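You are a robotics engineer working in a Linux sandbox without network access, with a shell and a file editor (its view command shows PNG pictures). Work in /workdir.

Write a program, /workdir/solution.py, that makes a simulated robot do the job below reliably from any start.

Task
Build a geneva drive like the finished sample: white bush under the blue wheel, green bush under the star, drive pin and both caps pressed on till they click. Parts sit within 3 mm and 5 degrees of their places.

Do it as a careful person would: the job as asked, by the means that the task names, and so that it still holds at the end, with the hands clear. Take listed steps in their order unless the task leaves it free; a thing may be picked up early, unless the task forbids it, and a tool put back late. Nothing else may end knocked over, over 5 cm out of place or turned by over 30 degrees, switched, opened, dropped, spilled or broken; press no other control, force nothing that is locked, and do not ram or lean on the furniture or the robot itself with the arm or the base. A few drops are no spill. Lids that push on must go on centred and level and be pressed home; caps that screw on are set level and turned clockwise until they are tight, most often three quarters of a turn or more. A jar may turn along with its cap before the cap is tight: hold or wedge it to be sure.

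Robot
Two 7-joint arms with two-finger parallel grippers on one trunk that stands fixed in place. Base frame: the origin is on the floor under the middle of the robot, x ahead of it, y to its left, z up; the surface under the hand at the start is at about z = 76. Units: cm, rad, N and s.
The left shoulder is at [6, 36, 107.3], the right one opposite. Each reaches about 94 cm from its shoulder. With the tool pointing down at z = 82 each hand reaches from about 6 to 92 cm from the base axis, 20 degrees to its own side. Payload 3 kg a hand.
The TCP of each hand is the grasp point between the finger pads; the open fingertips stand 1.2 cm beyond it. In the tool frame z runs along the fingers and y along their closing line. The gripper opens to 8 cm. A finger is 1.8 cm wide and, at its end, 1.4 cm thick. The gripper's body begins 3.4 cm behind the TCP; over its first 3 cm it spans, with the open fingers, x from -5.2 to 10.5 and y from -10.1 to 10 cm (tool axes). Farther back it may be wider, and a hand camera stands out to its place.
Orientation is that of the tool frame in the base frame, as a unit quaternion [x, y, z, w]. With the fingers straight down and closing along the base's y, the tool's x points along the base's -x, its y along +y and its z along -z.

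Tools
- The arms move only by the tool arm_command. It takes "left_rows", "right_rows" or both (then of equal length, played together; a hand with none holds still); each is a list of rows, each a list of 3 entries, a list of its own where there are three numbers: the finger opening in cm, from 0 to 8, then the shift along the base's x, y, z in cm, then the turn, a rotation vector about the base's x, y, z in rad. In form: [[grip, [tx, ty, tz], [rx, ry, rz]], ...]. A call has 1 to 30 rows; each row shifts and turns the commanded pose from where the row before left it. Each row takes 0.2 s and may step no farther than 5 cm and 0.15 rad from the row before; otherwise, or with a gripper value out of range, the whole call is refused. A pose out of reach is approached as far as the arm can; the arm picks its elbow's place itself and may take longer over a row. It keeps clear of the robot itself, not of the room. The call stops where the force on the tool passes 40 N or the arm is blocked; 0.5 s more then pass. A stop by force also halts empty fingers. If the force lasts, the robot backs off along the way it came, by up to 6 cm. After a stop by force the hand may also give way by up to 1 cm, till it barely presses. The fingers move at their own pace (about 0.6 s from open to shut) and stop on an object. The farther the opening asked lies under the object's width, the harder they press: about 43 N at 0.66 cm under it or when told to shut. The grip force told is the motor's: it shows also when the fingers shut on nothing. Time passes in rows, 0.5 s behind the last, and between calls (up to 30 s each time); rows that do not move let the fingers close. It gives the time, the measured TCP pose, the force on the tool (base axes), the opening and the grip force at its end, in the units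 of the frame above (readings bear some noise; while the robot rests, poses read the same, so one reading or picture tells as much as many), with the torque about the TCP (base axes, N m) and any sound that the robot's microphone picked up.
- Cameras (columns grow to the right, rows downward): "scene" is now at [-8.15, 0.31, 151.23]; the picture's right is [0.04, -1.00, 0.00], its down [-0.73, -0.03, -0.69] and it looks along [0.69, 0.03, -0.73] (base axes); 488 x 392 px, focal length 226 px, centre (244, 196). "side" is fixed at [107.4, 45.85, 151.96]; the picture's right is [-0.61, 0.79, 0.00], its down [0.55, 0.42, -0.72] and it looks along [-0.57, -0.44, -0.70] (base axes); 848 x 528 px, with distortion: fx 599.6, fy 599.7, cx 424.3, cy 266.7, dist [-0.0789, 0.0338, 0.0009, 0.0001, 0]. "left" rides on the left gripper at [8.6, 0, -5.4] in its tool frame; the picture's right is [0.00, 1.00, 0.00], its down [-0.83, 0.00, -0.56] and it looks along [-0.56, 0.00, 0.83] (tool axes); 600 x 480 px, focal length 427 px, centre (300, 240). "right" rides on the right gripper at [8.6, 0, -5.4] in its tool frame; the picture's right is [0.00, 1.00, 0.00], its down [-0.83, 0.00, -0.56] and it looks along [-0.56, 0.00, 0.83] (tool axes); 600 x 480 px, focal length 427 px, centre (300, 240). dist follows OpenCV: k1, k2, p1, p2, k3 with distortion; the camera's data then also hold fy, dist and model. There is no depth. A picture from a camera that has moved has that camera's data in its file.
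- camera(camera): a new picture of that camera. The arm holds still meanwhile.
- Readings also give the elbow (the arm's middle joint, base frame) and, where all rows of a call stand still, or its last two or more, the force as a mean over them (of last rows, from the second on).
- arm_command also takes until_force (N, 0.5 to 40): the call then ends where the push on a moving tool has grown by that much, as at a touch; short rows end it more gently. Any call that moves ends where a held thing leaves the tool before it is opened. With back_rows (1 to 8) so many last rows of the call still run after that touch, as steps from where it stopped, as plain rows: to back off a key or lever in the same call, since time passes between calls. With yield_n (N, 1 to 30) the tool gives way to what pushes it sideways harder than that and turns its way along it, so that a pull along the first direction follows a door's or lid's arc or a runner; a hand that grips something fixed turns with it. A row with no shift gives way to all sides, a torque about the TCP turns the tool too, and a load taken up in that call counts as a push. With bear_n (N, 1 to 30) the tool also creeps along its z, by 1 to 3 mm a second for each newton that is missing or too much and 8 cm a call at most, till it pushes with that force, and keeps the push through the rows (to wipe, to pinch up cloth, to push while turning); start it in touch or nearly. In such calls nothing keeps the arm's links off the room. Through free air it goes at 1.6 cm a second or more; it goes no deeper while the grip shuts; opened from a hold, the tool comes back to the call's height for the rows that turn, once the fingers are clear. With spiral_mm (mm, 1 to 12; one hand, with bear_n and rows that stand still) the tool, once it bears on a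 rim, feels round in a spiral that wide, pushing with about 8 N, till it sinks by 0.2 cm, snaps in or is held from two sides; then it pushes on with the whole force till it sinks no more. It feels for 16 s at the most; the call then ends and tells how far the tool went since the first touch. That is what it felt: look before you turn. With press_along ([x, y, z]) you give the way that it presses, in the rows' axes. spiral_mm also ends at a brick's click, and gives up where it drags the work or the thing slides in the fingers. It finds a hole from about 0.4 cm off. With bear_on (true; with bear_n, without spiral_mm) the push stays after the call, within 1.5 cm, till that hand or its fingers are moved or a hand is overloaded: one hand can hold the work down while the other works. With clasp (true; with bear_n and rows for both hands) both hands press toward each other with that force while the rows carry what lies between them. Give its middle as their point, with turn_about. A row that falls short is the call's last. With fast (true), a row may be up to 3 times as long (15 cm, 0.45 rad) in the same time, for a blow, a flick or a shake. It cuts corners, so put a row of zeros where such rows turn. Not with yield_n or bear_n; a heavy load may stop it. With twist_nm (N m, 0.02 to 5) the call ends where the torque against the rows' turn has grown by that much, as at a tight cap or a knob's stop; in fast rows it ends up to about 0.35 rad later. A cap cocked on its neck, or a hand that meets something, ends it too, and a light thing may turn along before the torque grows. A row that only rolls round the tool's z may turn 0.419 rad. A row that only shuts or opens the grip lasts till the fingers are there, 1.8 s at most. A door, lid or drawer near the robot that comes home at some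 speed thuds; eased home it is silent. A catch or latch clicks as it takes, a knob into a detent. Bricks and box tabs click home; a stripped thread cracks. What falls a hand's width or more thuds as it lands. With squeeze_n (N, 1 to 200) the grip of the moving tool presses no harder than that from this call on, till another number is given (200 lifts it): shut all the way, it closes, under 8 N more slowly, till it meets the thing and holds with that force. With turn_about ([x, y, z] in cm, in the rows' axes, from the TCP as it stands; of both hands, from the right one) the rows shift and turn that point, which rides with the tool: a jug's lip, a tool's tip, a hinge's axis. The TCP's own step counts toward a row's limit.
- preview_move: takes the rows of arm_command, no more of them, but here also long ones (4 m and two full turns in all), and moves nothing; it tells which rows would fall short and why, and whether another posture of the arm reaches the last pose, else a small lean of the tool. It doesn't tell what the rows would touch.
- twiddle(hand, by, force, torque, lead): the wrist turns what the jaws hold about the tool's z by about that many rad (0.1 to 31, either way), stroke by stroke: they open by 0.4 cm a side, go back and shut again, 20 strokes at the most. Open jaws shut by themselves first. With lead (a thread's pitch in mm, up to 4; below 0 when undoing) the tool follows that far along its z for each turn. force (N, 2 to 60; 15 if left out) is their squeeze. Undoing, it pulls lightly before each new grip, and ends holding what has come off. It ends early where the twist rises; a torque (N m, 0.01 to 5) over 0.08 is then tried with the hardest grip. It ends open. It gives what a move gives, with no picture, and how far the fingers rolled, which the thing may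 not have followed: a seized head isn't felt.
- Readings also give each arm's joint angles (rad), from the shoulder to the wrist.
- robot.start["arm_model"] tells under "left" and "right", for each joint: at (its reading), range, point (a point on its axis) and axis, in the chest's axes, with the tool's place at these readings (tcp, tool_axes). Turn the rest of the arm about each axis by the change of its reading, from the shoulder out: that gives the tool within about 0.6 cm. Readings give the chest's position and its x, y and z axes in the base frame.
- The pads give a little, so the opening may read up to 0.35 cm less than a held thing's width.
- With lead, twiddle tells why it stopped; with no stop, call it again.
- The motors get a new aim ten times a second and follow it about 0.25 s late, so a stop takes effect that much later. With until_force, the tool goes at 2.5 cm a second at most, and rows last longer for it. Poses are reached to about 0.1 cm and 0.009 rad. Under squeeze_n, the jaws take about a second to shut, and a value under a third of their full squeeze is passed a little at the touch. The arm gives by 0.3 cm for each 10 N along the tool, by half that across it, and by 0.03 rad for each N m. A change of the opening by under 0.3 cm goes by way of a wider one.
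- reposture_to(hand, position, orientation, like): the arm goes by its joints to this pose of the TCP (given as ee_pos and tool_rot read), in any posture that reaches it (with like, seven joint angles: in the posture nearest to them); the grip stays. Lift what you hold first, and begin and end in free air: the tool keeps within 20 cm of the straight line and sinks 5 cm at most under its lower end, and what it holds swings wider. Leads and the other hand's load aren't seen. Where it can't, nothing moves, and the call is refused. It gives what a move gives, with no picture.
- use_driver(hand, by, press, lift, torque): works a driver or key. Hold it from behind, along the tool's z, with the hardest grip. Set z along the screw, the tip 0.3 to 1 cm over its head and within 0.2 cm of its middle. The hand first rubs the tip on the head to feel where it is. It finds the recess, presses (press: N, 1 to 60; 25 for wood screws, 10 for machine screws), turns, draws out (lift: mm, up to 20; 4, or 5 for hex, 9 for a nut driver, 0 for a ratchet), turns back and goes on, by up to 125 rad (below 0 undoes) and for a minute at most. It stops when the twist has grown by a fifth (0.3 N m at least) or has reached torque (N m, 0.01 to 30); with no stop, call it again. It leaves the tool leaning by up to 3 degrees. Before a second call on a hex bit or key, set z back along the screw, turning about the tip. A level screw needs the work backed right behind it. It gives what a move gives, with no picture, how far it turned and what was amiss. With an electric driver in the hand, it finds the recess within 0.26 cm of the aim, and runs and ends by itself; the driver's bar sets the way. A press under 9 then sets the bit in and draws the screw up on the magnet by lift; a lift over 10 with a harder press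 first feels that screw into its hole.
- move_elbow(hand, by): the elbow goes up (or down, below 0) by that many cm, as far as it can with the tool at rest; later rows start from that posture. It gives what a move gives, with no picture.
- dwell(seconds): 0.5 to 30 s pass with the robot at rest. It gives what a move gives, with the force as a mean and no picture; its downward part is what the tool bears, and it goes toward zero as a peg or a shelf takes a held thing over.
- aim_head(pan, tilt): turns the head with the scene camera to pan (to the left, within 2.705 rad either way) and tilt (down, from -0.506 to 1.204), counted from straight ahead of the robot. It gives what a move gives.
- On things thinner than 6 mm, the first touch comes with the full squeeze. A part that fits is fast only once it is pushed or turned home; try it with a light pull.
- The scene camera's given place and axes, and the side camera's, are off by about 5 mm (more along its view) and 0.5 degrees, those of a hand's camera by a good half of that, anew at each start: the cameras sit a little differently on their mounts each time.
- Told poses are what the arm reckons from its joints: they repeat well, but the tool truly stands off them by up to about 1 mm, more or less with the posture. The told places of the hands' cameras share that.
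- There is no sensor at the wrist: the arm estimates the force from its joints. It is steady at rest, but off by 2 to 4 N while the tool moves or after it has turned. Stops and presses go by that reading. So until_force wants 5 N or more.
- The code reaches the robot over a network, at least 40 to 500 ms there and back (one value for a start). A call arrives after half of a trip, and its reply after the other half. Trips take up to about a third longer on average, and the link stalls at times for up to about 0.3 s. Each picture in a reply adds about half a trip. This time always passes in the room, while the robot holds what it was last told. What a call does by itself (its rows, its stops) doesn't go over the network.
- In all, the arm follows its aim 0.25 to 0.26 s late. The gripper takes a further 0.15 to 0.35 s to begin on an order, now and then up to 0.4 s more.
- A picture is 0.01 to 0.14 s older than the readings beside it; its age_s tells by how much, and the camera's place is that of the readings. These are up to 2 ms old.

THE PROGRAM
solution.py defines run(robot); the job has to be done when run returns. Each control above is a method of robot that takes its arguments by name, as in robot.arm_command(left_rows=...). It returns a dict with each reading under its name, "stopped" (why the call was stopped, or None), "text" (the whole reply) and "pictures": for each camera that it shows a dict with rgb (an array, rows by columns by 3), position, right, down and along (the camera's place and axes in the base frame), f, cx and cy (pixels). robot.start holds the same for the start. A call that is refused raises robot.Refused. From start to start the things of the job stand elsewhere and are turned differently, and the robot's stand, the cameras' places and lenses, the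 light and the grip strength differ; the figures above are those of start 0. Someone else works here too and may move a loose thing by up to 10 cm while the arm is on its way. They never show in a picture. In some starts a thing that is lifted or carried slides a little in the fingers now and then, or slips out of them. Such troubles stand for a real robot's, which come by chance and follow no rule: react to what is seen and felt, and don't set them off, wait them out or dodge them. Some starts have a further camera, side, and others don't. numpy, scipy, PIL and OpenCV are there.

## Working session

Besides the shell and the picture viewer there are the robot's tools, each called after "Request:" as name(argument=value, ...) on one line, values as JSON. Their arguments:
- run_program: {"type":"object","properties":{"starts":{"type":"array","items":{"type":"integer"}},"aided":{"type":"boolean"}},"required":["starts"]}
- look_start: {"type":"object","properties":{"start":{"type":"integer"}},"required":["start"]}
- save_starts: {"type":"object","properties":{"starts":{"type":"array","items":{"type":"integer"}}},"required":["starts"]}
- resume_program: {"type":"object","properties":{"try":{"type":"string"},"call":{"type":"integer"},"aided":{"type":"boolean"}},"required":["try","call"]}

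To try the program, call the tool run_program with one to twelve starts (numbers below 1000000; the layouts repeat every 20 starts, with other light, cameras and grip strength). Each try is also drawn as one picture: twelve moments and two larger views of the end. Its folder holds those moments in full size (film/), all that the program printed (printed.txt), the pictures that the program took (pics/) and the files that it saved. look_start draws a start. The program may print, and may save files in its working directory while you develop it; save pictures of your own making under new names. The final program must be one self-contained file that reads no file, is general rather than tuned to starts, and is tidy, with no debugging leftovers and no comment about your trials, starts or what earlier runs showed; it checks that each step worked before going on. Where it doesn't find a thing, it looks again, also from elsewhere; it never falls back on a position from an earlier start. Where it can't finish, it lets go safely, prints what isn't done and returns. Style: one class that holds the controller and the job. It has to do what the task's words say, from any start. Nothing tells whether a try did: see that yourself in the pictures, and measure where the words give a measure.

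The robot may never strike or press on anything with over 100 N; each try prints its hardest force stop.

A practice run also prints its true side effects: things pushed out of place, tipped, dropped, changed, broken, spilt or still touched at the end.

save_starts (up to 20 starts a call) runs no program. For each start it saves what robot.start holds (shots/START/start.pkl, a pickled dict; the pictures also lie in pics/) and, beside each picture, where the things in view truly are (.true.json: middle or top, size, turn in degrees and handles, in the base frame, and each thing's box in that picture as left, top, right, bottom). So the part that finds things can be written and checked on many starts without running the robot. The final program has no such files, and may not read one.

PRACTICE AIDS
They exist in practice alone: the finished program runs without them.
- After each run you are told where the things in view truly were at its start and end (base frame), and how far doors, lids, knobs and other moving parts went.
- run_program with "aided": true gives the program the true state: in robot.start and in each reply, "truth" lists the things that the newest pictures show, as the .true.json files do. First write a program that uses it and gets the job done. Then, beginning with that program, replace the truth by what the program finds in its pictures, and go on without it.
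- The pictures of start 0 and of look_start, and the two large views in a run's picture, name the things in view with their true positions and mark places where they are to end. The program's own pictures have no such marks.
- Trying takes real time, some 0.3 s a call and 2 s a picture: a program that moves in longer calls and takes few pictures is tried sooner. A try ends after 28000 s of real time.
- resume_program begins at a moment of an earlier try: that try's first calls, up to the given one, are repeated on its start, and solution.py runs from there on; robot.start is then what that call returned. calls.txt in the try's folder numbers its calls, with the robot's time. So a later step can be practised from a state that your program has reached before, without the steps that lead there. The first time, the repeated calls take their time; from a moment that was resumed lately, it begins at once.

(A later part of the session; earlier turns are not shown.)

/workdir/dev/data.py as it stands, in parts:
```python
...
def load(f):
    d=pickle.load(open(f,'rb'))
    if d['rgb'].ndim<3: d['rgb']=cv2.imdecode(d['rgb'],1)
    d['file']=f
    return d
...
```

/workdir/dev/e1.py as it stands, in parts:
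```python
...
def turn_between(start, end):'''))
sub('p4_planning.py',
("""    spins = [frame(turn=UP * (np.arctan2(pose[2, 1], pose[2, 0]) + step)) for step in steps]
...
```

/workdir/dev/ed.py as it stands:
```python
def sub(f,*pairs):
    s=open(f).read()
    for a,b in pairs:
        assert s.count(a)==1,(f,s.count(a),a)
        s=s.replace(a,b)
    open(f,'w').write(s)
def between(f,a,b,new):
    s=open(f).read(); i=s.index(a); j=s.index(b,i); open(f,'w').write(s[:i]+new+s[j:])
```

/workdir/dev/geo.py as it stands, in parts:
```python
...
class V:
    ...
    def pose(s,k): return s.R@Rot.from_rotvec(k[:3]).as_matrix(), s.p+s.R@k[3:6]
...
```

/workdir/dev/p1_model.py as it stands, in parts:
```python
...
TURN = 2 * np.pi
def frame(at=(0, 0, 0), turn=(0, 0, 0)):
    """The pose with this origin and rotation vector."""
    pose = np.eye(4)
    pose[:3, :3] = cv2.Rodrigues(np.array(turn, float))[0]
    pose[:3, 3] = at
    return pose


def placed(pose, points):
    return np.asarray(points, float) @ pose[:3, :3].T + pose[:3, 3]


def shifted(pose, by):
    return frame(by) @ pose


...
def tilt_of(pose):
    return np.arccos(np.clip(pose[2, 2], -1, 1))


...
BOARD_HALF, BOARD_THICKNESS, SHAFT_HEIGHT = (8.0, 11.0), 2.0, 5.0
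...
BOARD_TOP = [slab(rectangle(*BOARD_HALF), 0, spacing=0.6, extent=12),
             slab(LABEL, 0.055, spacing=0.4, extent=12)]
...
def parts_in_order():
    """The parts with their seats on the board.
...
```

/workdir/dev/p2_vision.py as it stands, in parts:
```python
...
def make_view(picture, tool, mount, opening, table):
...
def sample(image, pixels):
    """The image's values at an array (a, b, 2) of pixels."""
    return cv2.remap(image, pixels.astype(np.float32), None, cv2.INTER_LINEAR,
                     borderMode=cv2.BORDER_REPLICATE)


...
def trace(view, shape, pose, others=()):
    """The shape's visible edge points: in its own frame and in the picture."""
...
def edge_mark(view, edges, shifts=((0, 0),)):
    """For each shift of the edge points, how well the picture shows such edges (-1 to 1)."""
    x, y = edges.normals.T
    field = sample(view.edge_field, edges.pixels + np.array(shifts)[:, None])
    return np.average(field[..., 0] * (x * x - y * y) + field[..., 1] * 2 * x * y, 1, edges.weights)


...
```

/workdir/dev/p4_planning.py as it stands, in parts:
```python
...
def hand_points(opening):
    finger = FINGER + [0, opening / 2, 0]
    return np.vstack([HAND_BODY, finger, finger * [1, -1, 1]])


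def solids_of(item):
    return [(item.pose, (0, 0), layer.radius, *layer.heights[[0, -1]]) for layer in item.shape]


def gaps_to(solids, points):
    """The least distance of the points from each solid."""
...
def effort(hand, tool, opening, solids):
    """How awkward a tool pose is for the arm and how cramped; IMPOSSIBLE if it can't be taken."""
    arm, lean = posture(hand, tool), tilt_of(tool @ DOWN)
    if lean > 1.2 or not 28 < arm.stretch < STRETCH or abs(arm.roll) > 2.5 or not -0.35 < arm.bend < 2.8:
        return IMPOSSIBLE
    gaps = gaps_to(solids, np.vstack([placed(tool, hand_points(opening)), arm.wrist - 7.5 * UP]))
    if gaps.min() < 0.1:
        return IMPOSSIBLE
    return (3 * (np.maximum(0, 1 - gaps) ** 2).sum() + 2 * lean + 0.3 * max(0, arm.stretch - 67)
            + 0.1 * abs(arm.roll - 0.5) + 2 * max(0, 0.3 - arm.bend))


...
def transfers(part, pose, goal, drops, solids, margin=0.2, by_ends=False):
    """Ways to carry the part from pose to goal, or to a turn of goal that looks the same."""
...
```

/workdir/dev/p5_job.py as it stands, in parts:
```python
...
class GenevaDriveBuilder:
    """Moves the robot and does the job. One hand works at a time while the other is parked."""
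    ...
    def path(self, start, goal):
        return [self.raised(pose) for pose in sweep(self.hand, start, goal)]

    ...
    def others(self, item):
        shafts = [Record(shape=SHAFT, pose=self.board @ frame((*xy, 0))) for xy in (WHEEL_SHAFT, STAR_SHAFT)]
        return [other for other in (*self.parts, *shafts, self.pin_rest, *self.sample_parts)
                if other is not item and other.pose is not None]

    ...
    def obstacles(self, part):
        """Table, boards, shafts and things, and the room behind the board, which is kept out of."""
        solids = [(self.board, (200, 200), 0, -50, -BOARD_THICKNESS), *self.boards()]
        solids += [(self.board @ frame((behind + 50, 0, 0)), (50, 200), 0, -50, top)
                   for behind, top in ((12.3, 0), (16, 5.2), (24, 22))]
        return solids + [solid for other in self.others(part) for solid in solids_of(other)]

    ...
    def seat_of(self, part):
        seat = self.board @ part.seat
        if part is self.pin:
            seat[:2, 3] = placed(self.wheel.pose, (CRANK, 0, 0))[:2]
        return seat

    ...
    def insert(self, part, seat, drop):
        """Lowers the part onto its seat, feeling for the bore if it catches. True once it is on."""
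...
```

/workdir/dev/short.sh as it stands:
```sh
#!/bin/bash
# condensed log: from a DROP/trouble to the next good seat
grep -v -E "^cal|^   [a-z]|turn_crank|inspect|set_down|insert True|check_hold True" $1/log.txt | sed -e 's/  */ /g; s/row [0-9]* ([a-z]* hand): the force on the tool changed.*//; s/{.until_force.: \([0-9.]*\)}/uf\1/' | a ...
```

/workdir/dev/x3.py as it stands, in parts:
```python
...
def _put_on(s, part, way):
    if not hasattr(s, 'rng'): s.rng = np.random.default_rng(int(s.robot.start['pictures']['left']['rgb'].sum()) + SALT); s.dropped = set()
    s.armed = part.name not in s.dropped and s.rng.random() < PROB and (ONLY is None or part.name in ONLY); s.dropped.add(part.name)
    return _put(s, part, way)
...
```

View /workdir/runs/018_start208/film.png

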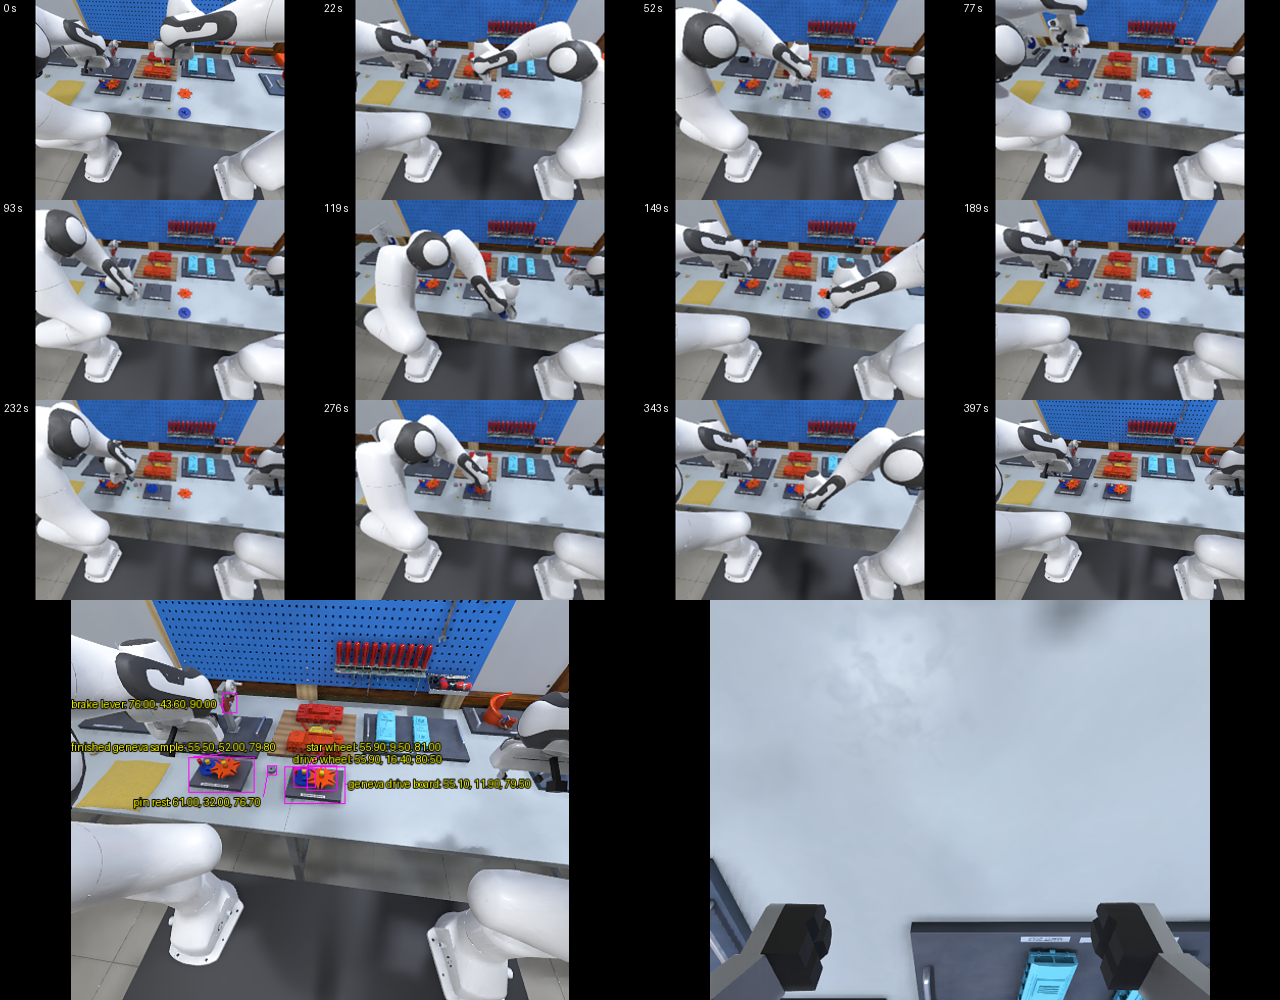

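```bash
cd /workdir/runs/018_start208; ls | grep -v shot_; sed -n '80,90p' calls.txt | cut -c1-260; grep -n -i -E "snap|click|left the" calls.txt | cut -c1-200; ls pics | head -5; ls pics | wc -l; cat log.txt | cut -c1-150 | sed -n '1,200p' | grep -n -E "check_hold|snap|click"
```

```text
calls.txt
film
film.png
joints.txt
log.txt
pics
printed.txt
solution.py
80 117.5 s arm_command
81 119.3 s arm_command
82 120.8 s arm_command
83 120.9 s camera
84 121.1 s preview_move
85 123.0 s arm_command
86 124.6 s arm_command
87 126.6 s arm_command
88 128.0 s move_elbow
89 128.1 s preview_move
90 132.4 s arm_command
000_left.json
000_left.png
000_right.json
000_right.png
000_scene.json
140
14: #67 t99 l check_hold True [55.89 16.49 84.36] t0 y-20.1 hold [-0.02  0.    0.9 ] L [0.77, 0.78]
26: #136 t215 l check_hold True [55.82 16.49 84.23] t0 y93.8 hold [ 0.05 -0.    0.92] L [0.82, 0.83]
31: #155 t245 l check_hold True [55.8   9.51 84.65] t0 y-120.3 hold [-0.01  0.01  0.73] L [0.89, 0.89]
36: #174 t272 l check_hold True [55.81  9.54 84.37] t1 y59.6 hold [-0.04  0.    0.77] L [0.86, 0.87]
41: #193 t295 l check_hold True [55.82 20.02 82.3 ] t0 y-9.6 hold [-0.01 -0.02  0.18] L [0.81, 0.81]
43:    #196 300.5 {'until_force': 16} [56.06, 19.97, 82.8] F [0.7, 0.3, 2.4] w 1.62 snap row 8 (left hand): the force on the tool changed by as much as w
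49: #214 t320 l check_hold True [55.81 16.54 84.6 ] t0 y-20.0 hold [0.02 0.   0.65] L [0.89, 0.83]
50:    #217 324.7 {'until_force': 16} [55.8, 16.46, 83.55] F [1.5, 0.6, 1.2] w 1.71 snap row 9 (left hand): the force on the tool changed by as much as w
55: #235 t352 r check_hold True [55.8   9.55 84.57] t0 y-10.1 hold [-0.01  0.02  0.71] L [0.73, 0.77]
56:    #238 355.9 {'until_force': 16} [55.79, 9.35, 83.62] F [-0.4, -1.2, 1.7] w 1.68 snap row 9 (right hand): the force on the tool changed by as much a
```

```bash
cd /workdir/runs; for s in 200 201 202 203 204 205 206 207 208 209; do grep -h -E " pick True" 018_start$s/log.txt | sed -e 's/.*L \[.*, \([0-9.]*\)\]/\1/' | tr '\n' ' '; echo -n " | "; grep -h -E " check_hold" 018_start$s/log.txt | sed -e 's/.*L \[\(.*\), .*\]/\1/' | tr '\n' ' '; echo -n " | "; grep -h -E " find_on_seat" 018_start$s/log.txt | sed -e 's/.*L \[\(.*\)\]/\1/' | tr '\n' ' '; echo; done; df -h /workdir | tail -1
```

```text
0.7 0.81 0.94 0.86 0.69 0.88 0.91  | 0.77 0.79 0.78 0.78 0.67 0.77 0.65  | 0.84 0.79 0.84 0.81 0.82 0.83 0.78 0.76 0.84 0.8 0.89 0.79 
0.83 0.86 0.88 0.86 0.81 0.88 0.92  | 0.8 0.9 0.79 0.83 0.74 0.85 0.76  | 0.9 0.86 0.93 0.9 0.86 0.87 0.85 0.83 0.89 0.84 0.91 0.85 
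0.65 0.88 0.91 0.86 0.84 0.91 0.91  | 0.81 0.89 0.85 0.87 0.8 0.82 0.89  | 0.85 0.85 0.89 0.89 0.81 0.9 0.83 0.85 0.89 0.85 0.93 0.85 
0.85 0.86 0.85 0.87 0.84 0.79 0.88  | 0.82 0.87 0.86 0.88 0.61 0.78 0.79  | 0.82 0.84 0.84 0.88 0.8 0.86 0.75 0.8 0.87 0.81 0.91 0.82 
0.87 0.89 0.84 0.87 0.86 0.9 0.89  | 0.79 0.91 0.82 0.87 0.74 0.8 0.76  | 0.87 0.86 0.87 0.89 0.87 0.93 0.8 0.8 0.86 0.82 0.9 0.8 
0.77 0.85 0.84 0.85 0.84 0.87 0.9  | 0.8 0.86 0.79 0.86 0.78 0.86 0.65  | 0.91 0.79 0.86 0.87 0.81 0.93 0.82 0.79 0.86 0.79 0.91 0.82 
0.8 0.88 0.92 0.84 0.82 0.91 0.89  | 0.81 0.86 0.83 0.39 0.74 0.9 0.78  | 0.9 0.82 0.88 0.88 0.85 0.89 0.82 0.79 0.87 0.8 0.92 0.84 
0.8 0.89 0.9 0.81 0.82 0.9 0.91  | 0.83 0.87 0.83 0.82 0.79 0.82 0.85  | 0.93 0.81 0.88 0.88 0.79 0.88 0.88 0.85 0.89 0.83 0.93 0.85 
0.85 0.83 0.85 0.88 0.88 0.81 0.93 0.91  | 0.77 0.82 0.89 0.86 0.81 0.89 0.73  | 0.89 0.87 0.87 0.88 0.86 0.91 0.78 0.8 0.87 0.83 0.9 0.82 
0.8 0.89 0.83 0.86 0.66 0.93 0.89 0.88  | 0.79 0.9 0.85 0.85 0.8 0.85 0.84  | 0.88 0.84 0.86 0.88 0.85 0.93 0.82 0.81 0.86 0.8 0.92 0.79 0.85 0.88 0.87 0.93 0.85 
/dev/vda        252G  5.4G   76G   7% /
```

Request:
run_program(starts=[210,211,212,213,214,215,216,217,218,219])

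```text
start 210: the program ran to its end; ended at 346 s after 206 calls; force stops 0; side effects: none; picture: runs/019_start210/film.png
truly, at the start (base frame, cm): short bush middle [50.8, 22.0, 76.5], turned 164.0 degrees; long bush middle [49.2, 0.5, 77.0], turned -131.0 degrees; drive wheel middle [50.7, -12.2, 77.5], turned -70.0 degrees; star wheel middle [70.0, -13.4, 77.0], turned 112.0 degrees; drive pin middle [60.4, 23.0, 78.2], turned -16.0 degrees; shaft cap middle [65.4, 24.6, 76.7], turned 18.0 degrees; shaft cap middle [64.7, 30.9, 76.7], turned -3.0 degrees; pin rest middle [71.0, 27.0, 76.7], turned -90.0 degrees; finished geneva sample middle [65.5, 47.0, 79.8], turned -90.0 degrees; geneva drive board middle [65.0, 7.0, 79.5], turned -90.0 degrees; brake lever middle [86.0, 38.6, 90.0], turned to 0.0 degrees (shut 0.0, open -35.0)
truly, at the end (base frame, cm): short bush middle [65.9, 11.5, 78.6], turned 164.0 degrees; long bush middle [65.9, 4.5, 79.1], turned -123.0 degrees; drive wheel middle [65.9, 11.5, 80.5], turned 89.0 degrees; star wheel middle [65.9, 4.5, 81.0], turned 150.0 degrees; drive pin middle [65.9, 15.0, 81.4], turned -36.0 degrees; shaft cap middle [65.9, 11.5, 82.9], turned -2.0 degrees; shaft cap middle [65.9, 4.5, 82.9], turned 7.0 degrees; finished geneva sample middle [65.5, 47.0, 79.8], turned -90.0 degrees; pin rest middle [71.0, 27.0, 76.7], turned -90.0 degrees
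truly, parts that move: brake lever turns from 0 (shut) to -35 (open) degrees: 0 at the start, 0 to 0 on the way, 0 at the end

start 211: the program ran to its end; ended at 338 s after 212 calls; force stops 0; side effects: none; picture: runs/019_start211/film.png
truly, at the start (base frame, cm): short bush middle [64.2, 8.9, 76.5], turned 137.0 degrees; long bush middle [51.3, 2.7, 77.0], turned 150.0 degrees; drive wheel middle [48.5, -19.7, 77.5], turned -104.0 degrees; star wheel middle [64.2, -28.2, 77.0], turned -164.0 degrees; drive pin middle [49.5, -10.2, 78.2], turned 150.0 degrees; shaft cap middle [53.6, -10.0, 76.7], turned -176.0 degrees; shaft cap middle [49.4, 8.5, 76.7], turned 93.0 degrees; finished geneva sample middle [65.5, 32.0, 79.8], turned -90.0 degrees; pin rest middle [71.0, 12.0, 76.7], turned -90.0 degrees; geneva drive board middle [65.0, -8.0, 79.5], turned -90.0 degrees; brake model middle [91.6, 43.2, 87.2], turned -90.0 degrees
truly, at the end (base frame, cm): short bush middle [65.8, -3.6, 78.6], turned 126.0 degrees; long bush middle [65.8, -10.5, 79.1], turned 170.0 degrees; drive wheel middle [65.8, -3.5, 80.5], turned 92.0 degrees; star wheel middle [65.8, -10.5, 81.0], turned -150.0 degrees; drive pin middle [65.7, 0.0, 81.4], turned 160.0 degrees; shaft cap middle [65.8, -3.5, 82.9], turned -155.0 degrees; shaft cap middle [65.8, -10.5, 82.9], turned 63.0 degrees; finished geneva sample middle [65.5, 32.0, 79.8], turned -90.0 degrees

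start 212: the program ran to its end; ended at 333 s after 211 calls; force stops 0; side effects: none; picture: runs/019_start212/film.png
truly, at the start (base frame, cm): short bush middle [51.0, 10.3, 76.5], turned -34.0 degrees; long bush middle [36.5, 14.7, 77.0], turned 51.0 degrees; drive wheel middle [44.0, -30.8, 77.5], turned -25.0 degrees; star wheel middle [60.4, -29.0, 77.0], turned -96.0 degrees; drive pin middle [38.4, 8.1, 78.2], turned 19.0 degrees; shaft cap middle [41.7, -3.6, 76.7], turned -66.0 degrees; shaft cap middle [45.4, 13.2, 76.7], turned -109.0 degrees; brake lever middle [76.0, 23.6, 90.0], turned to 0.0 degrees (shut 0.0, open -35.0); pin rest middle [61.0, 12.0, 76.7], turned -90.0 degrees; finished geneva sample middle [55.5, 32.0, 79.8], turned -90.0 degrees; geneva drive board middle [55.0, -8.0, 79.5], turned -90.0 degrees; hand wheel middle [89.8, 34.4, 96.7], turned to -0.0 degrees (shut 0.0, open 360.0); model carrier middle [77.1, -4.8, 80.5], turned -91.0 degrees
truly, at the end (base frame, cm): short bush middle [55.8, -3.5, 78.6], turned -43.0 degrees; long bush middle [55.9, -10.5, 79.1], turned 51.0 degrees; drive wheel middle [55.9, -3.5, 80.5], turned 90.0 degrees; star wheel middle [55.8, -10.6, 81.0], turned -90.0 degrees; drive pin middle [55.9, -0.1, 81.4], turned -1.0 degrees; shaft cap middle [55.9, -3.5, 82.9], turned -56.0 degrees; shaft cap middle [55.8, -10.5, 82.9], turned -140.0 degrees; finished geneva sample middle [55.5, 32.0, 79.8], turned -90.0 degrees; brake lever middle [76.0, 23.6, 90.0], turned to 0.0 degrees (shut 0.0, open -35.0)
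truly, parts that move: brake lever turns from 0 (shut) to -35 (open) degrees: 0 at the start, 0 to 0 on the way, 0 at the end; hand wheel turns from 0 (shut) to 360 (open) degrees: -0 at the start, -0 to -0 on the way, -0 at the end

start 213: the program ran to its end; ended at 334 s after 215 calls; force stops 0; side effects: none; picture: runs/019_start213/film.png
truly, at the start (base frame, cm): short bush middle [62.4, -17.7, 76.5], turned -55.0 degrees; long bush middle [67.4, 18.5, 77.0], turned 157.0 degrees; drive wheel middle [59.7, -26.0, 77.5], turned -171.0 degrees; star wheel middle [74.9, -24.8, 77.0], turned 154.0 degrees; drive pin middle [59.7, 12.6, 78.2], turned 27.0 degrees; shaft cap middle [53.5, 9.7, 76.7], turned -173.0 degrees; shaft cap middle [58.7, -1.5, 76.7], turned 83.0 degrees; geneva drive board middle [70.0, -3.0, 79.5], turned -90.0 degrees; pin rest middle [76.0, 17.0, 76.7], turned -90.0 degrees; finished geneva sample middle [70.5, 37.0, 79.8], turned -90.0 degrees; brake lever middle [91.0, 28.6, 90.0], turned to 0.0 degrees (shut 0.0, open -35.0)
truly, at the end (base frame, cm): short bush middle [70.8, 1.5, 78.6], turned -55.0 degrees; long bush middle [70.9, -5.5, 79.1], turned 136.0 degrees; drive wheel middle [70.8, 1.5, 80.5], turned 91.0 degrees; star wheel middle [70.9, -5.5, 81.0], turned 150.0 degrees; drive pin middle [70.8, 5.0, 81.4], turned 18.0 degrees; shaft cap middle [70.9, -5.5, 82.9], turned 167.0 degrees; shaft cap middle [70.9, 1.5, 82.9], turned 63.0 degrees; finished geneva sample middle [70.5, 37.0, 79.8], turned -90.0 degrees
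truly, parts that move: brake lever turns from 0 (shut) to -35 (open) degrees: 0 at the start, 0 to 0 on the way, 0 at the end

start 214: the program ran to its end; ended at 412 s after 250 calls; force stops 0; side effects: none; picture: runs/019_start214/film.png
truly, at the start (base frame, cm): short bush middle [44.4, 14.5, 76.5], turned 11.0 degrees; long bush middle [60.1, 23.5, 77.0], turned -57.0 degrees; drive wheel middle [40.6, 0.7, 77.5], turned -13.0 degrees; star wheel middle [66.1, -18.5, 77.0], turned -95.0 degrees; drive pin middle [51.8, 23.5, 78.2], turned 142.0 degrees; shaft cap middle [52.5, 16.2, 76.7], turned -5.0 degrees; shaft cap middle [46.9, 21.6, 76.7], turned 53.0 degrees; finished geneva sample middle [60.5, 42.0, 79.8], turned -90.0 degrees; brake lever middle [81.0, 33.6, 90.0], turned to 0.0 degrees (shut 0.0, open -35.0); geneva drive board middle [60.0, 2.0, 79.5], turned -90.0 degrees; pin rest middle [66.0, 22.0, 76.7], turned -90.0 degrees; model carrier middle [82.1, 5.2, 80.5], turned -91.0 degrees; printed hatch middle [95.8, -1.5, 78.4], turned -90.0 degrees; model railcar middle [97.3, -26.8, 80.2], turned -93.0 degrees; misprinted bracket middle [93.5, 4.0, 78.4], turned -90.0 degrees; hardboard base middle [92.5, 7.0, 76.9], turned -90.0 degrees
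truly, at the end (base frame, cm): short bush middle [60.9, 6.5, 78.6], turned 1.0 degrees; long bush middle [60.8, -0.5, 79.1], turned -87.0 degrees; drive wheel middle [60.9, 6.5, 80.5], turned 90.0 degrees; star wheel middle [60.8, -0.5, 81.0], turned -90.0 degrees; drive pin middle [60.9, 10.0, 81.4], turned 133.0 degrees; shaft cap middle [60.9, 6.5, 82.9], turned -26.0 degrees; shaft cap middle [60.8, -0.5, 82.9], turned 31.0 degrees; finished geneva sample middle [60.5, 42.0, 79.8], turned -90.0 degrees; pin rest middle [66.0, 22.0, 76.7], turned -90.0 degrees; brake lever middle [81.0, 33.6, 90.0], turned to 0.0 degrees (shut 0.0, open -35.0)
truly, parts that move: brake lever turns from 0 (shut) to -35 (open) degrees: 0 at the start, 0 to 0 on the way, 0 at the end; hand wheel turns from 0 (shut) to 360 (open) degrees: -0 at the start, -0 to -0 on the way, -0 at the end

start 215: the program ran to its end; ended at 453 s after 244 calls; force stops 0; side effects: none; picture: runs/019_start215/film.png
truly, at the start (base frame, cm): short bush middle [48.4, -0.7, 76.5], turned 170.0 degrees; long bush middle [49.1, 25.3, 77.0], turned -77.0 degrees; drive wheel middle [50.8, -22.4, 77.5], turned 6.0 degrees; star wheel middle [67.0, -25.3, 77.0], turned -70.0 degrees; drive pin middle [53.5, -9.6, 78.2], turned 124.0 degrees; shaft cap middle [53.8, 15.6, 76.7], turned -34.0 degrees; shaft cap middle [64.5, 14.5, 76.7], turned 34.0 degrees; brake lever middle [86.0, 28.6, 90.0], turned to 0.0 degrees (shut 0.0, open -35.0); pin rest middle [71.0, 17.0, 76.7], turned -90.0 degrees; geneva drive board middle [65.0, -3.0, 79.5], turned -90.0 degrees; finished geneva sample middle [65.5, 37.0, 79.8], turned -90.0 degrees; model carrier middle [87.1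, 0.2, 80.5], turned -91.0 degrees; hand wheel middle [99.8, 39.4, 96.7], turned to -0.0 degrees (shut 0.0, open 360.0); printed link middle [100.5, 7.5, 78.5], turned -55.0 degrees
truly, at the end (base frame, cm): short bush middle [65.8, 1.5, 78.6], turned 160.0 degrees; long bush middle [65.8, -5.5, 79.1], turned -87.0 degrees; drive wheel middle [65.8, 1.5, 80.5], turned 90.0 degrees; star wheel middle [65.8, -5.5, 81.0], turned -30.0 degrees; drive pin middle [65.8, 5.0, 81.4], turned 134.0 degrees; shaft cap middle [65.8, -5.5, 82.9], turned -54.0 degrees; shaft cap middle [65.8, 1.5, 82.9], turned 14.0 degrees; finished geneva sample middle [65.5, 37.0, 79.8], turned -90.0 degrees
truly, parts that move: brake lever turns from 0 (shut) to -35 (open) degrees: 0 at the start, 0 to 0 on the way, 0 at the end; hand wheel turns from 0 (shut) to 360 (open) degrees: -0 at the start, -0 to -0 on the way, -0 at the end

start 216: the program ran to its end; ended at 376 s after 233 calls; force stops 0; side effects: none; picture: runs/019_start216/film.png
truly, at the start (base frame, cm): short bush middle [49.8, 3.3, 76.5], turned 168.0 degrees; long bush middle [49.7, -10.1, 77.0], turned 32.0 degrees; drive wheel middle [53.9, -24.7, 77.5], turned -69.0 degrees; star wheel middle [69.1, -25.5, 77.0], turned 105.0 degrees; drive pin middle [48.0, -4.5, 78.2], turned -84.0 degrees; shaft cap middle [72.6, 11.0, 76.7], turned -110.0 degrees; shaft cap middle [58.8, 14.8, 76.7], turned -127.0 degrees; pin rest middle [71.0, 17.0, 76.7], turned -90.0 degrees; finished geneva sample middle [65.5, 37.0, 79.8], turned -90.0 degrees; geneva drive board middle [65.0, -3.0, 79.5], turned -90.0 degrees; brake lever middle [86.0, 28.6, 90.0], turned to 0.0 degrees (shut 0.0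, open -35.0)
truly, at the end (base frame, cm): short bush middle [65.8, 1.5, 78.6], turned 177.0 degrees; long bush middle [65.8, -5.5, 79.1], turned 32.0 degrees; drive wheel middle [65.8, 1.5, 80.5], turned 89.0 degrees; star wheel middle [65.8, -5.5, 81.0], turned 150.0 degrees; drive pin middle [65.9, 4.9, 81.4], turned -73.0 degrees; shaft cap middle [65.8, 1.5, 82.9], turned -35.0 degrees; shaft cap middle [65.8, -5.5, 82.9], turned -147.0 degrees; finished geneva sample middle [65.5, 37.0, 79.8], turned -90.0 degrees
truly, parts that move: brake lever turns from 0 (shut) to -35 (open) degrees: 0 at the start, 0 to 0 on the way, 0 at the end; hand wheel turns from 0 (shut) to 360 (open) degrees: -0 at the start, -0 to -0 on the way, -0 at the end

start 217: the program ran to its end; ended at 336 s after 212 calls; force stops 0; side effects: none; picture: runs/019_start217/film.png
truly, at the start (base frame, cm): short bush middle [61.2, -6.3, 76.5], turned -35.0 degrees; long bush middle [57.1, 4.3, 77.0], turned -147.0 degrees; drive wheel middle [55.9, -19.5, 77.5], turned -123.0 degrees; star wheel middle [71.2, -20.9, 77.0], turned 178.0 degrees; drive pin middle [83.0, 16.4, 78.2], turned -72.0 degrees; shaft cap middle [60.9, -2.0, 76.7], turned -95.0 degrees; shaft cap middle [61.9, 22.1, 76.7], turned -152.0 degrees; geneva drive board middle [75.0, 2.0, 79.5], turned -90.0 degrees; finished geneva sample middle [75.5, 42.0, 79.8], turned -90.0 degrees; pin rest middle [81.0, 22.0, 76.7], turned -90.0 degrees
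truly, at the end (base frame, cm): short bush middle [75.8, 6.5, 78.6], turned -14.0 degrees; long bush middle [75.9, -0.5, 79.1], turned -136.0 degrees; drive wheel middle [75.8, 6.5, 80.5], turned 91.0 degrees; star wheel middle [75.9, -0.5, 81.0], turned -150.0 degrees; drive pin middle [75.7, 10.0, 81.4], turned -121.0 degrees; shaft cap middle [75.8, 6.5, 82.9], turned -104.0 degrees; shaft cap middle [75.9, -0.5, 82.9], turned -161.0 degrees; finished geneva sample middle [75.5, 42.0, 79.8], turned -90.0 degrees

start 218: the program ran to its end; ended at 327 s after 210 calls; force stops 0; side effects: none; picture: runs/019_start218/film.png
truly, at the start (base frame, cm): short bush middle [64.2, 30.5, 76.5], turned 115.0 degrees; long bush middle [52.0, -1.2, 77.0], turned 61.0 degrees; drive wheel middle [45.7, -12.0, 77.5], turned 141.0 degrees; star wheel middle [64.6, -13.8, 77.0], turned -177.0 degrees; drive pin middle [49.3, 16.6, 78.2], turned -95.0 degrees; shaft cap middle [60.7, 25.6, 76.7], turned -21.0 degrees; shaft cap middle [47.9, 22.9, 76.7], turned -65.0 degrees; finished geneva sample middle [65.5, 47.0, 79.8], turned -90.0 degrees; pin rest middle [71.0, 27.0, 76.7], turned -90.0 degrees; geneva drive board middle [65.0, 7.0, 79.5], turned -90.0 degrees
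truly, at the end (base frame, cm): short bush middle [65.9, 11.5, 78.6], turned 136.0 degrees; long bush middle [65.9, 4.5, 79.1], turned 81.0 degrees; drive wheel middle [65.9, 11.5, 80.5], turned 91.0 degrees; star wheel middle [65.9, 4.5, 81.0], turned -150.0 degrees; drive pin middle [65.9, 15.0, 81.4], turned -105.0 degrees; shaft cap middle [65.9, 11.5, 82.9], turned -51.0 degrees; shaft cap middle [65.9, 4.5, 82.9], turned -86.0 degrees; finished geneva sample middle [65.5, 47.0, 79.8], turned -90.0 degrees; pin rest middle [71.0, 27.0, 76.7], turned -90.0 degrees

start 219: the program ran to its end; ended at 328 s after 215 calls; force stops 0; side effects: none; picture: runs/019_start219/film.png
truly, at the start (base frame, cm): short bush middle [38.4, 14.3, 76.5], turned 36.0 degrees; long bush middle [36.3, 7.3, 77.0], turned -48.0 degrees; drive wheel middle [38.5, -3.9, 77.5], turned -67.0 degrees; star wheel middle [60.8, -15.7, 77.0], turned -83.0 degrees; drive pin middle [45.6, 32.4, 78.2], turned -78.0 degrees; shaft cap middle [42.2, 19.5, 76.7], turned -166.0 degrees; shaft cap middle [48.8, 23.8, 76.7], turned 92.0 degrees; geneva drive board middle [55.0, 7.0, 79.5], turned -90.0 degrees; finished geneva sample middle [55.5, 47.0, 79.8], turned -90.0 degrees; model carrier middle [77.1, 10.2, 80.5], turned -91.0 degrees; pin rest middle [61.0, 27.0, 76.7], turned -90.0 degrees; brake lever middle [76.0, 38.6, 90.0], turned to 0.0 degrees (shut 0.0, open -35.0); misprinted bracket middle [88.5, 8.9, 78.4], turned -90.0 degrees; printed hatch middle [90.8, 3.5, 78.4], turned -90.0 degrees; hardboard base middle [87.5, 12.0, 76.9], turned -90.0 degrees
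truly, at the end (base frame, cm): short bush middle [55.8, 11.6, 78.6], turned 15.0 degrees; long bush middle [55.8, 4.6, 79.1], turned -47.0 degrees; drive wheel middle [55.8, 11.6, 80.5], turned 90.0 degrees; star wheel middle [55.8, 4.6, 81.0], turned -90.0 degrees; drive pin middle [55.8, 15.0, 81.4], turned -108.0 degrees; shaft cap middle [55.7, 11.6, 82.9], turned -178.0 degrees; shaft cap middle [55.8, 4.6, 82.9], turned 83.0 degrees; finished geneva sample middle [55.5, 47.0, 79.8], turned -90.0 degrees; brake lever middle [76.0, 38.6, 90.0], turned to 0.0 degrees (shut 0.0, open -35.0); pin rest middle [61.0, 27.0, 76.7], turned -90.0 degrees
truly, parts that move: brake lever turns from 0 (shut) to -35 (open) degrees: 0 at the start, 0 to 0 on the way, 0 at the end
```

```bash
cd /workdir/runs; for s in 210 211 212 213 214 215 216 217 218 219; do echo "== $s: clicks $(grep -c -E 'snap|click' 019_start$s/log.txt) printed: $(cat 019_start$s/printed.txt | head -3)"; bash ../dev/short.sh 019_start$s 130; done; cut -c1-130 019_start215/log.txt | head -14;  cut -c1-130 019_start214/log.txt | head -14
```

```text
== 210: clicks 3 printed: 
== 211: clicks 3 printed: 
== 212: clicks 3 printed: 
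== 213: clicks 3 printed: 
 #77 t118 r pick False [ 59.57 -25.88 76.24] t0 y-171.0 L [0.21, 0.87]
 #78 t118 r way_to_seat blue wheel cpu12 r 0.5 leans 0.00 0.00 goal t0 drop 0 w1.6 L []
 #87 t133 r pick True [ 59.71 -25.86 76.23] t0 y-171.0 hold [-0.01 -0.01 0.82] w 1.53 f 44 L [-0.02, 0.86]
 #96 t146 r find_on_seat 0.02 [70.75 1.55 79.25] t0 y89.9 off [-0. -0.01 -0.05] L [0.85]
== 214: clicks 3 printed: 
 #91 151.1 {} [44.75, 2.05, 88.18] F [0.6, 2.3, 0.2] w 0.0 row 8 (left hand): the held thing left the tool; the commanded p
 #105 t175 l search [40.34 0.45 76.07] t0 y-10.6 L [0.89, 0.89]
 #118 t203 l follow_board [60.06 2. 78.07] t0 y-0.2 L []
 #119 t203 l way_to_seat blue wheel cpu19 l 0.5 leans 0.00 0.00 goal t0 drop 0 w1.6 L []
 #128 t218 l pick True [40.36 0.5 76.06] t0 y-10.2 hold [0.02 0.01 0.86] w 1.55 f 41 L [0.03, 0.79]
 #137 t232 l find_on_seat 0.02 [60.87 6.5 79.1 ] t0 y90.0 off [-0. -0.01 -0.02] L [0.84]
== 215: clicks 3 printed: 
== 216: clicks 3 printed: 
 #181 t292 l search [72.61 10.98 76.04] t0 y5.1 L [0.91, 0.91]
 #181 t292 l pick False [72.61 10.98 76.04] t0 y5.1 L []
 #182 t292 l way_to_seat wheel's cap cpu29 l 5.9 leans 0.20 0.20 goal t0 drop 0 w1.8 L []
 #191 t305 l pick True [72.62 11.05 76.03] t0 y5.2 hold [0.05 0. 0.89] w 1.69 f 36 L [0.78, 0.83]
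 #197 314.1 uf16 [65.82, 1.31, 83.69] F [-0.5, 0.3, -1.4] w 1.69 snap 
 #200 t318 l find_on_seat 0.01 [65.83 1.51 82.01] t0 y-0.0 off [-0. -0. -0.08] L [0.9]
== 217: clicks 3 printed: 
 #76 t121 l pick False [ 55.88 -19.48 76.16] t0 y-123.3 L [0.08, 0.87]
 #77 t121 l way_to_seat blue wheel cpu12 l 0.6 leans 0.00 0.00 goal t0 drop 0 w1.6 L []
 #86 t134 l pick True [ 55.86 -19.53 76.15] t0 y-123.3 hold [-0.05 0.01 0.82] w 1.51 f 42 L [0.13, 0.86]
 #95 t150 l find_on_seat 0.04 [75.73 6.5 79.25] t0 y90.5 off [-0. 0.01 0.03] L [0.86]
== 218: clicks 3 printed: 
== 219: clicks 3 printed: 
cal [64.99 -3.03 77.99] t0 y0.1 0.14 [ 8.14  0.08 -5.16]
cal [64.95 -3.04 77.98] t0 y0.1 0.3 [ 8.55  0.27 -5.21]
 #53 t92 l survey  sample [65.43 36.93 78.04] t0 y0.1
   white bush [48.33 -0.81 75.99] t0 y0.0
   blue wheel [ 50.81 -22.39  75.99] t0 y5.4
   green bush [49.12 25.24 75.99] t0 y0.0
   star [ 66.9  -25.34  75.99] t0 y20.5
   drive pin [53.42 -9.68 75.99] t0 y0.0
   wheel's cap [64.44 14.47 75.99] t0 y0.0
   star's cap [53.8  15.47 75.99] t0 y0.0
   pin rest [70.93 16.92 75.99] t0 y0.0 L [0.85, 0.84]
 #56 t102 r way_to_seat  white bush cpu8 r 3.5 leans 0.00 0.00 goal t0 drop 0.6 w2.2 L []
 #65 t118 r pick True [48.41 -0.87 75.99] t0 y0.1 hold [ 0.05 -0.01  0.74] w 2.11 f 22 L [0.15, 0.79]
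 #68 t123 r check_hold True [65.7   1.47 84.32] t0 y-9.9 hold [ 0.05 -0.01  0.75] L [0.84, 0.84]
cal [60.06  1.96 78.07] t0 y-0.1 0.23 [ 8.9  -0.18 -5.81]
cal [60.05  2.03 78.04] t0 y-0.1 0.29 [ 8.62  0.38 -5.56]
 #54 t84 l survey  sample [60.51 41.78 78.14] t0 y0.1
   white bush [44.56 14.4  76.07] t0 y0.0
   blue wheel [40.68  0.69 76.07] t0 y-13.4
   green bush [60.11 23.35 76.07] t0 y0.0
   star [ 66.21 -18.59  76.07] t0 y55.0
   drive pin [51.87 23.39 76.07] t0 y0.0
   wheel's cap [52.61 16.22 76.07] t0 y0.0
   star's cap [46.86 21.33 76.07] t0 y0.0
   pin rest [66.14 21.98 76.07] t0 y0.0 L [0.76, 0.83]
 #57 t94 r way_to_seat  white bush cpu8 r 3.5 leans 0.00 0.00 goal t0 drop 0.6 w2.2 L []
 #67 t110 r pick True [44.56 14.32 76.07] t0 y0.1 hold [-0.04 -0.01  0.72] w 2.11 f 41 L [0.47, 0.83]
 #70 t115 r check_hold True [60.84  6.5  84.4 ] t0 y-9.9 hold [-0.04 -0.01  0.73] L [0.83, 0.83]
```

```bash
cd /workdir/runs; grep -n -B8 -A3 "#181 t292 l search" 019_start216/log.txt | cut -c1-190; sed -n '3,11p' 019_start216/log.txt | cut -c1-100; ls 019_start216 | grep -E "shot_1[5-9]"
```

```text
36- #151 t249 l measure_wheel  [65.77  1.56 79.1 ] t0 y89.5 L []
37-    #154 254.8 {'until_force': 16} [65.84, 4.96, 82.67] F [1.1, -0.8, 1.6] w 1.61 snap row 10 (left hand): the force on the tool changed by as much as 
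38- #154 t255 l insert True off [ 0.08 -0.05 -0.05] L []
39- #155 t256 l turn_crank  [65.83  1.51 79.09] t0 y89.9 L []
40- #158 t259 l find_on_seat 0.02 [65.83  5.01 79.28] t0 y-0.0 off [-0.   -0.    0.04] L [0.85]
41- #159 t259 l way_to_seat  wheel's cap cpu27 l 5.0 leans 0.00 0.00 goal t0 drop 0 w1.8 L []
42-    #166 269.0 {'until_force': 11} [72.42, 10.85, 79.2] F [-0.9, 1.4, 2.7] w 3.02  row 5 (left hand): the force on the tool changed by as much as w
43-    #167 270.2 {'until_force': 11} [72.45, 10.97, 79.15] F [0.5, 0.6, -1.6] w 3.02  row 3 (left hand): the force on the tool changed by as much as w
44: #181 t292 l search  [72.61 10.98 76.04] t0 y5.1 L [0.91, 0.91]
45- #181 t292 l pick False [72.61 10.98 76.04] t0 y5.1 L []
46- #182 t292 l way_to_seat  wheel's cap cpu29 l 5.9 leans 0.20 0.20 goal t0 drop 0 w1.8 L []
47- #191 t305 l pick True [72.62 11.05 76.03] t0 y5.2 hold [0.05 0.   0.89] w 1.69 f 36 L [0.78, 0.83]
 #53 t82 l survey  sample [65.54 36.95 78.12] t0 y-0.0
   white bush [49.93  3.36 76.04] t0 y0.0
   blue wheel [ 53.94 -24.7   76.03] t0 y-69.2
   green bush [ 49.8  -10.05  76.04] t0 y0.0
   star [ 69.2  -25.41  76.04] t0 y14.8
   drive pin [48.06 -4.44 76.04] t0 y0.0
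   wheel's cap [72.74 11.07 76.04] t0 y0.0
   star's cap [58.94 14.71 76.04] t0 y0.0
   pin rest [71.13 17.13 76.04] t0 y-0.0 L [0.87, 0.87]
shot_151_put_on.pkl
shot_158_check_seat.pkl
shot_162_pick.pkl
shot_164_pick.pkl
shot_172_search.pkl
shot_175_search.pkl
shot_178_search.pkl
shot_181_search.pkl
shot_185_pick.pkl
shot_187_pick.pkl
shot_191_pick.pkl
shot_194_put_on.pkl
```

```bash
cd /workdir/dev; export OMP_NUM_THREADS=1 OPENBLAS_NUM_THREADS=1; cat p[1-5]_*.py > /tmp/sol.py; cat > t20.py <<'E'
import sys,pickle; sys.path.insert(0,'/tmp')
from sol import *
np.set_printoptions(precision=2,suppress=True)
ims=[]
for n in (164,187):
    d=pickle.load(open(f'/workdir/runs/019_start216/shot_{n}_pick.pkl','rb'))
    print(d['tool'], d['opening']); print(d['board'])
    parts=parts_in_order()
    for p,q in zip(parts,d['poses']): p.pose=q
    t=d['tool'].copy()
    for z in (79.2, t[2,3]-3.5):
        t[2,3]=z
        pts=placed(t,hand_points(d['opening']))
        print(z,'board',gaps_to([(d['board'],BOARD_HALF,0,-50,0)],pts),{p.name:gaps_to(solids_of(p),pts).min().round(2) for p in parts}, 'rest', gaps_to([(frame((71.1,17.1,76)),(0,0),1.9,0,1.4)],pts))
    ims.append(cv2.imdecode(d['rgb'],1)[...,::-1])
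cv2.imwrite('m.png',np.hstack(ims))
E
python t20.py
```

```text
[[-1.    0.01  0.   72.52]
 [ 0.01  1.    0.   11.02]
 [-0.    0.   -1.   80.93]
 [ 0.    0.    0.    1.  ]] 3.02
[[ 1.    0.   -0.   65.03]
 [-0.    1.   -0.   -2.99]
 [ 0.    0.    1.   78.04]
 [ 0.    0.    0.    1.  ]]
79.2 board [0.09] {'white bush': np.float64(3.46), 'blue wheel': np.float64(1.96), 'green bush': np.float64(6.22), 'star': np.float64(1.74), 'drive pin': np.float64(2.67), "wheel's cap": np.float64(0.6), "star's cap": np.float64(5.06)} rest [1.31]
77.43064303186874 board [0.09] {'white bush': np.float64(3.35), 'blue wheel': np.float64(0.93), 'green bush': np.float64(6.03), 'star': np.float64(1.67), 'drive pin': np.float64(2.67), "wheel's cap": np.float64(0.6), "star's cap": np.float64(3.29)} rest [1.31]
[[ 0.67  0.72  0.14 72.58]
 [ 0.71 -0.69  0.14 10.84]
 [ 0.2   0.   -0.98 81.16]
 [ 0.    0.    0.    1.  ]] 3.02
[[ 1.    0.   -0.   65.03]
 [-0.    1.   -0.   -2.99]
 [ 0.    0.    1.   78.04]
 [ 0.    0.    0.    1.  ]]
79.2 board [0.92] {'white bush': np.float64(4.1), 'blue wheel': np.float64(1.57), 'green bush': np.float64(9.66), 'star': np.float64(4.69), 'drive pin': np.float64(1.5), "wheel's cap": np.float64(0.52), "star's cap": np.float64(4.58)} rest [1.55]
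77.66064303186874 board [0.73] {'white bush': np.float64(3.94), 'blue wheel': np.float64(0.88), 'green bush': np.float64(9.53), 'star': np.float64(4.69), 'drive pin': np.float64(1.33), "wheel's cap": np.float64(0.52), "star's cap": np.float64(3.62)} rest [1.55]
```

View /workdir/dev/m.png

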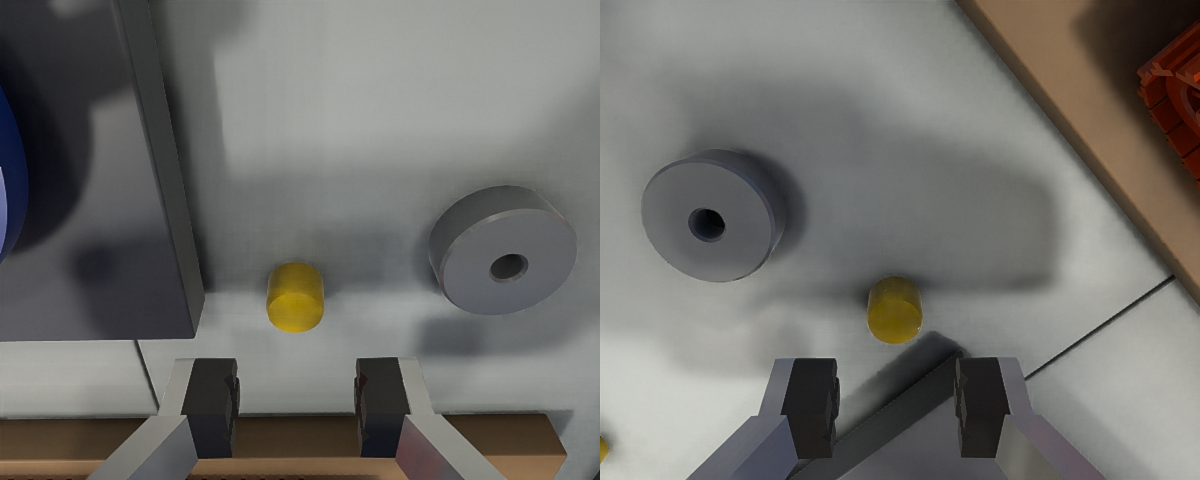

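```bash
cd /workdir/dev; export OMP_NUM_THREADS=1 OPENBLAS_NUM_THREADS=1; cp /tmp/sol.py /tmp/sol_old.py; python - <<'E'
from ed import sub
sub('p4_planning.py',("""    return (3 * (np.maximum(0, 1 - gaps) ** 2).sum() + 2 * lean + 0.3 * max(0, arm.stretch - 67)
""","""    cramp = 3 * np.maximum(0, 1 - gaps) ** 2 + 20 * np.maximum(0, 0.35 - gaps)
    return (cramp.sum() + 2 * lean + 0.3 * max(0, arm.stretch - 67)
"""))
E
cat p[1-5]_*.py > /tmp/sol.py; cat > t21.py <<'E'
import sys,pickle,glob,importlib; sys.path.insert(0,'/tmp')
import numpy as np
from multiprocessing import Pool
def job(a):
    mod,run=a; S=importlib.import_module(mod)
    d=pickle.load(open(sorted(glob.glob(run+'/shot_*_pick.pkl'))[0],'rb'))
    b=S.GenevaDriveBuilder(S.Record(start={})); b.board=d['board']; b.table=d['table']
    for p,q in zip(b.parts,d['poses']): p.pose=q
    b.pin_rest.pose=b.board@S.frame((6,20,-2)); b.sample=b.board@S.frame((0.5,40,0)); b.sample_parts=S.parts_in_order()
    for p in b.sample_parts: p.pose=b.sample@p.seat
    out=[]
    for p in b.parts:
        sol=b.obstacles(p); w=S.transfers(p,p.pose,b.seat_of(p),p.drops,sol)[0]
        g=S.gaps_to(sol[1:],S.placed(p.pose@w.grasp,S.hand_points(w.width+1.2))).min()
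        g2=S.gaps_to(sol[1:],S.placed(S.shifted(w.goal,S.UP*w.drop)@w.grasp,S.hand_points(w.width+.7))).min()
        out.append((w.hand[0],round(float(S.tilt_of(p.pose@w.grasp@S.DOWN)),1),w.drop,round(float(g),2),round(float(g2),2)))
        p.pose=b.seat_of(p)
    return out
runs=sorted(glob.glob('/workdir/runs/01[89]_start*'))
with Pool(4) as P: A=P.map(job,[('sol_old',r) for r in runs]); B=P.map(job,[('sol',r) for r in runs])
for r,a,b in zip(runs,A,B):
    for i,(x,y) in enumerate(zip(a,b)):
        if x!=y or min(y[3:])<0.36: print(r[-3:],i,x,y)
E
python t21.py
```

```text
203 5 ('l', 0.0, 0, 0.29, 0.44) ('l', 0.3, 0, 0.55, 0.49)
216 5 ('l', 0.0, 0, 0.17, 0.44) ('l', 0.3, 0, 0.4, 0.49)
```

```bash
cd /workdir/dev; export OMP_NUM_THREADS=1 OPENBLAS_NUM_THREADS=1; grep -h -A1 "pick False" ../runs/*/log.txt | grep -o -E "way_to_seat +[a-z']+ ?[a-z]*" | sort | uniq -c; cat > t22.py <<'E'
import sys,pickle,glob; sys.path.insert(0,'/tmp')
from sol import *
from multiprocessing import Pool
def job(f):
    d=pickle.load(open(f,'rb')); d['rgb']=cv2.imdecode(d['rgb'],1)
    v=make_view(d,d['tool'],d['mount'],d['opening'],d['table'])
    b=GenevaDriveBuilder(Record(start={})); b.board=d['board']
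    for p,q in zip(b.parts,d['poses']): p.pose=q
    i=next(i for i,p in enumerate(b.parts) if p.pose[2,3]<d['table']+1)
    b.parts[i].pose=d['tool']@d['hold']
    oth=b.others(None); r=np.random.default_rng(0)
    def mark(pose):
        e=trace(v,BOARD_TOP,pose,oth)
        if len(e.own)<11: return -1,0
        st=np.arange(-.3,.31,.05)*v.scale
        return edge_mark(v,e,list(product(st,st))).max(),e.share
    m,sh=mark(b.board)
    w=[mark(shifted(b.board,r.uniform(2,10)*np.array([np.cos(a),np.sin(a),0])))[0] for a in r.uniform(0,TURN,8)]
    return i,m,sh,w
fs=sorted(glob.glob('/workdir/runs/01[89]_start*/shot_*_put_on.pkl'))
with Pool(4) as P: R=P.map(job,fs)
np.set_printoptions(precision=2,suppress=True)
for i in range(7):
    r=[x for x in R if x[0]==i]
    print(i,len(r),'true',np.percentile([x[1] for x in r],[0,10,50]),'share',np.percentile([x[2] for x in r],[0,50]),'wrong',np.percentile([x[3] for x in r],[50,75,90,100]))
E
python t22.py
```

```text
     10 way_to_seat  blue wheel
      4 way_to_seat  drive pin
      3 way_to_seat  green bush
      1 way_to_seat  star's cap
      3 way_to_seat  wheel's cap
      4 way_to_seat  white bush
0 20 true [0.89 0.92 0.96] share [0.31 0.45] wrong [0.11 0.19 0.31 0.4 ]
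1 20 true [0.77 0.86 0.93] share [0.14 0.33] wrong [0.09 0.19 0.36 0.62]
2 20 true [0.93 0.95 0.97] share [0.53 0.68] wrong [0.09 0.18 0.43 0.54]
3 20 true [0.88 0.91 0.94] share [0.31 0.49] wrong [0.11 0.21 0.46 0.91]
4 20 true [0.78 0.87 0.91] share [0.27 0.44] wrong [0.14 0.22 0.34 0.45]
5 20 true [0.87 0.88 0.9 ] share [0.38 0.56] wrong [0.13 0.24 0.29 0.72]
6 20 true [0.88 0.9  0.94] share [0.3  0.48] wrong [0.13 0.25 0.47 0.93]
```

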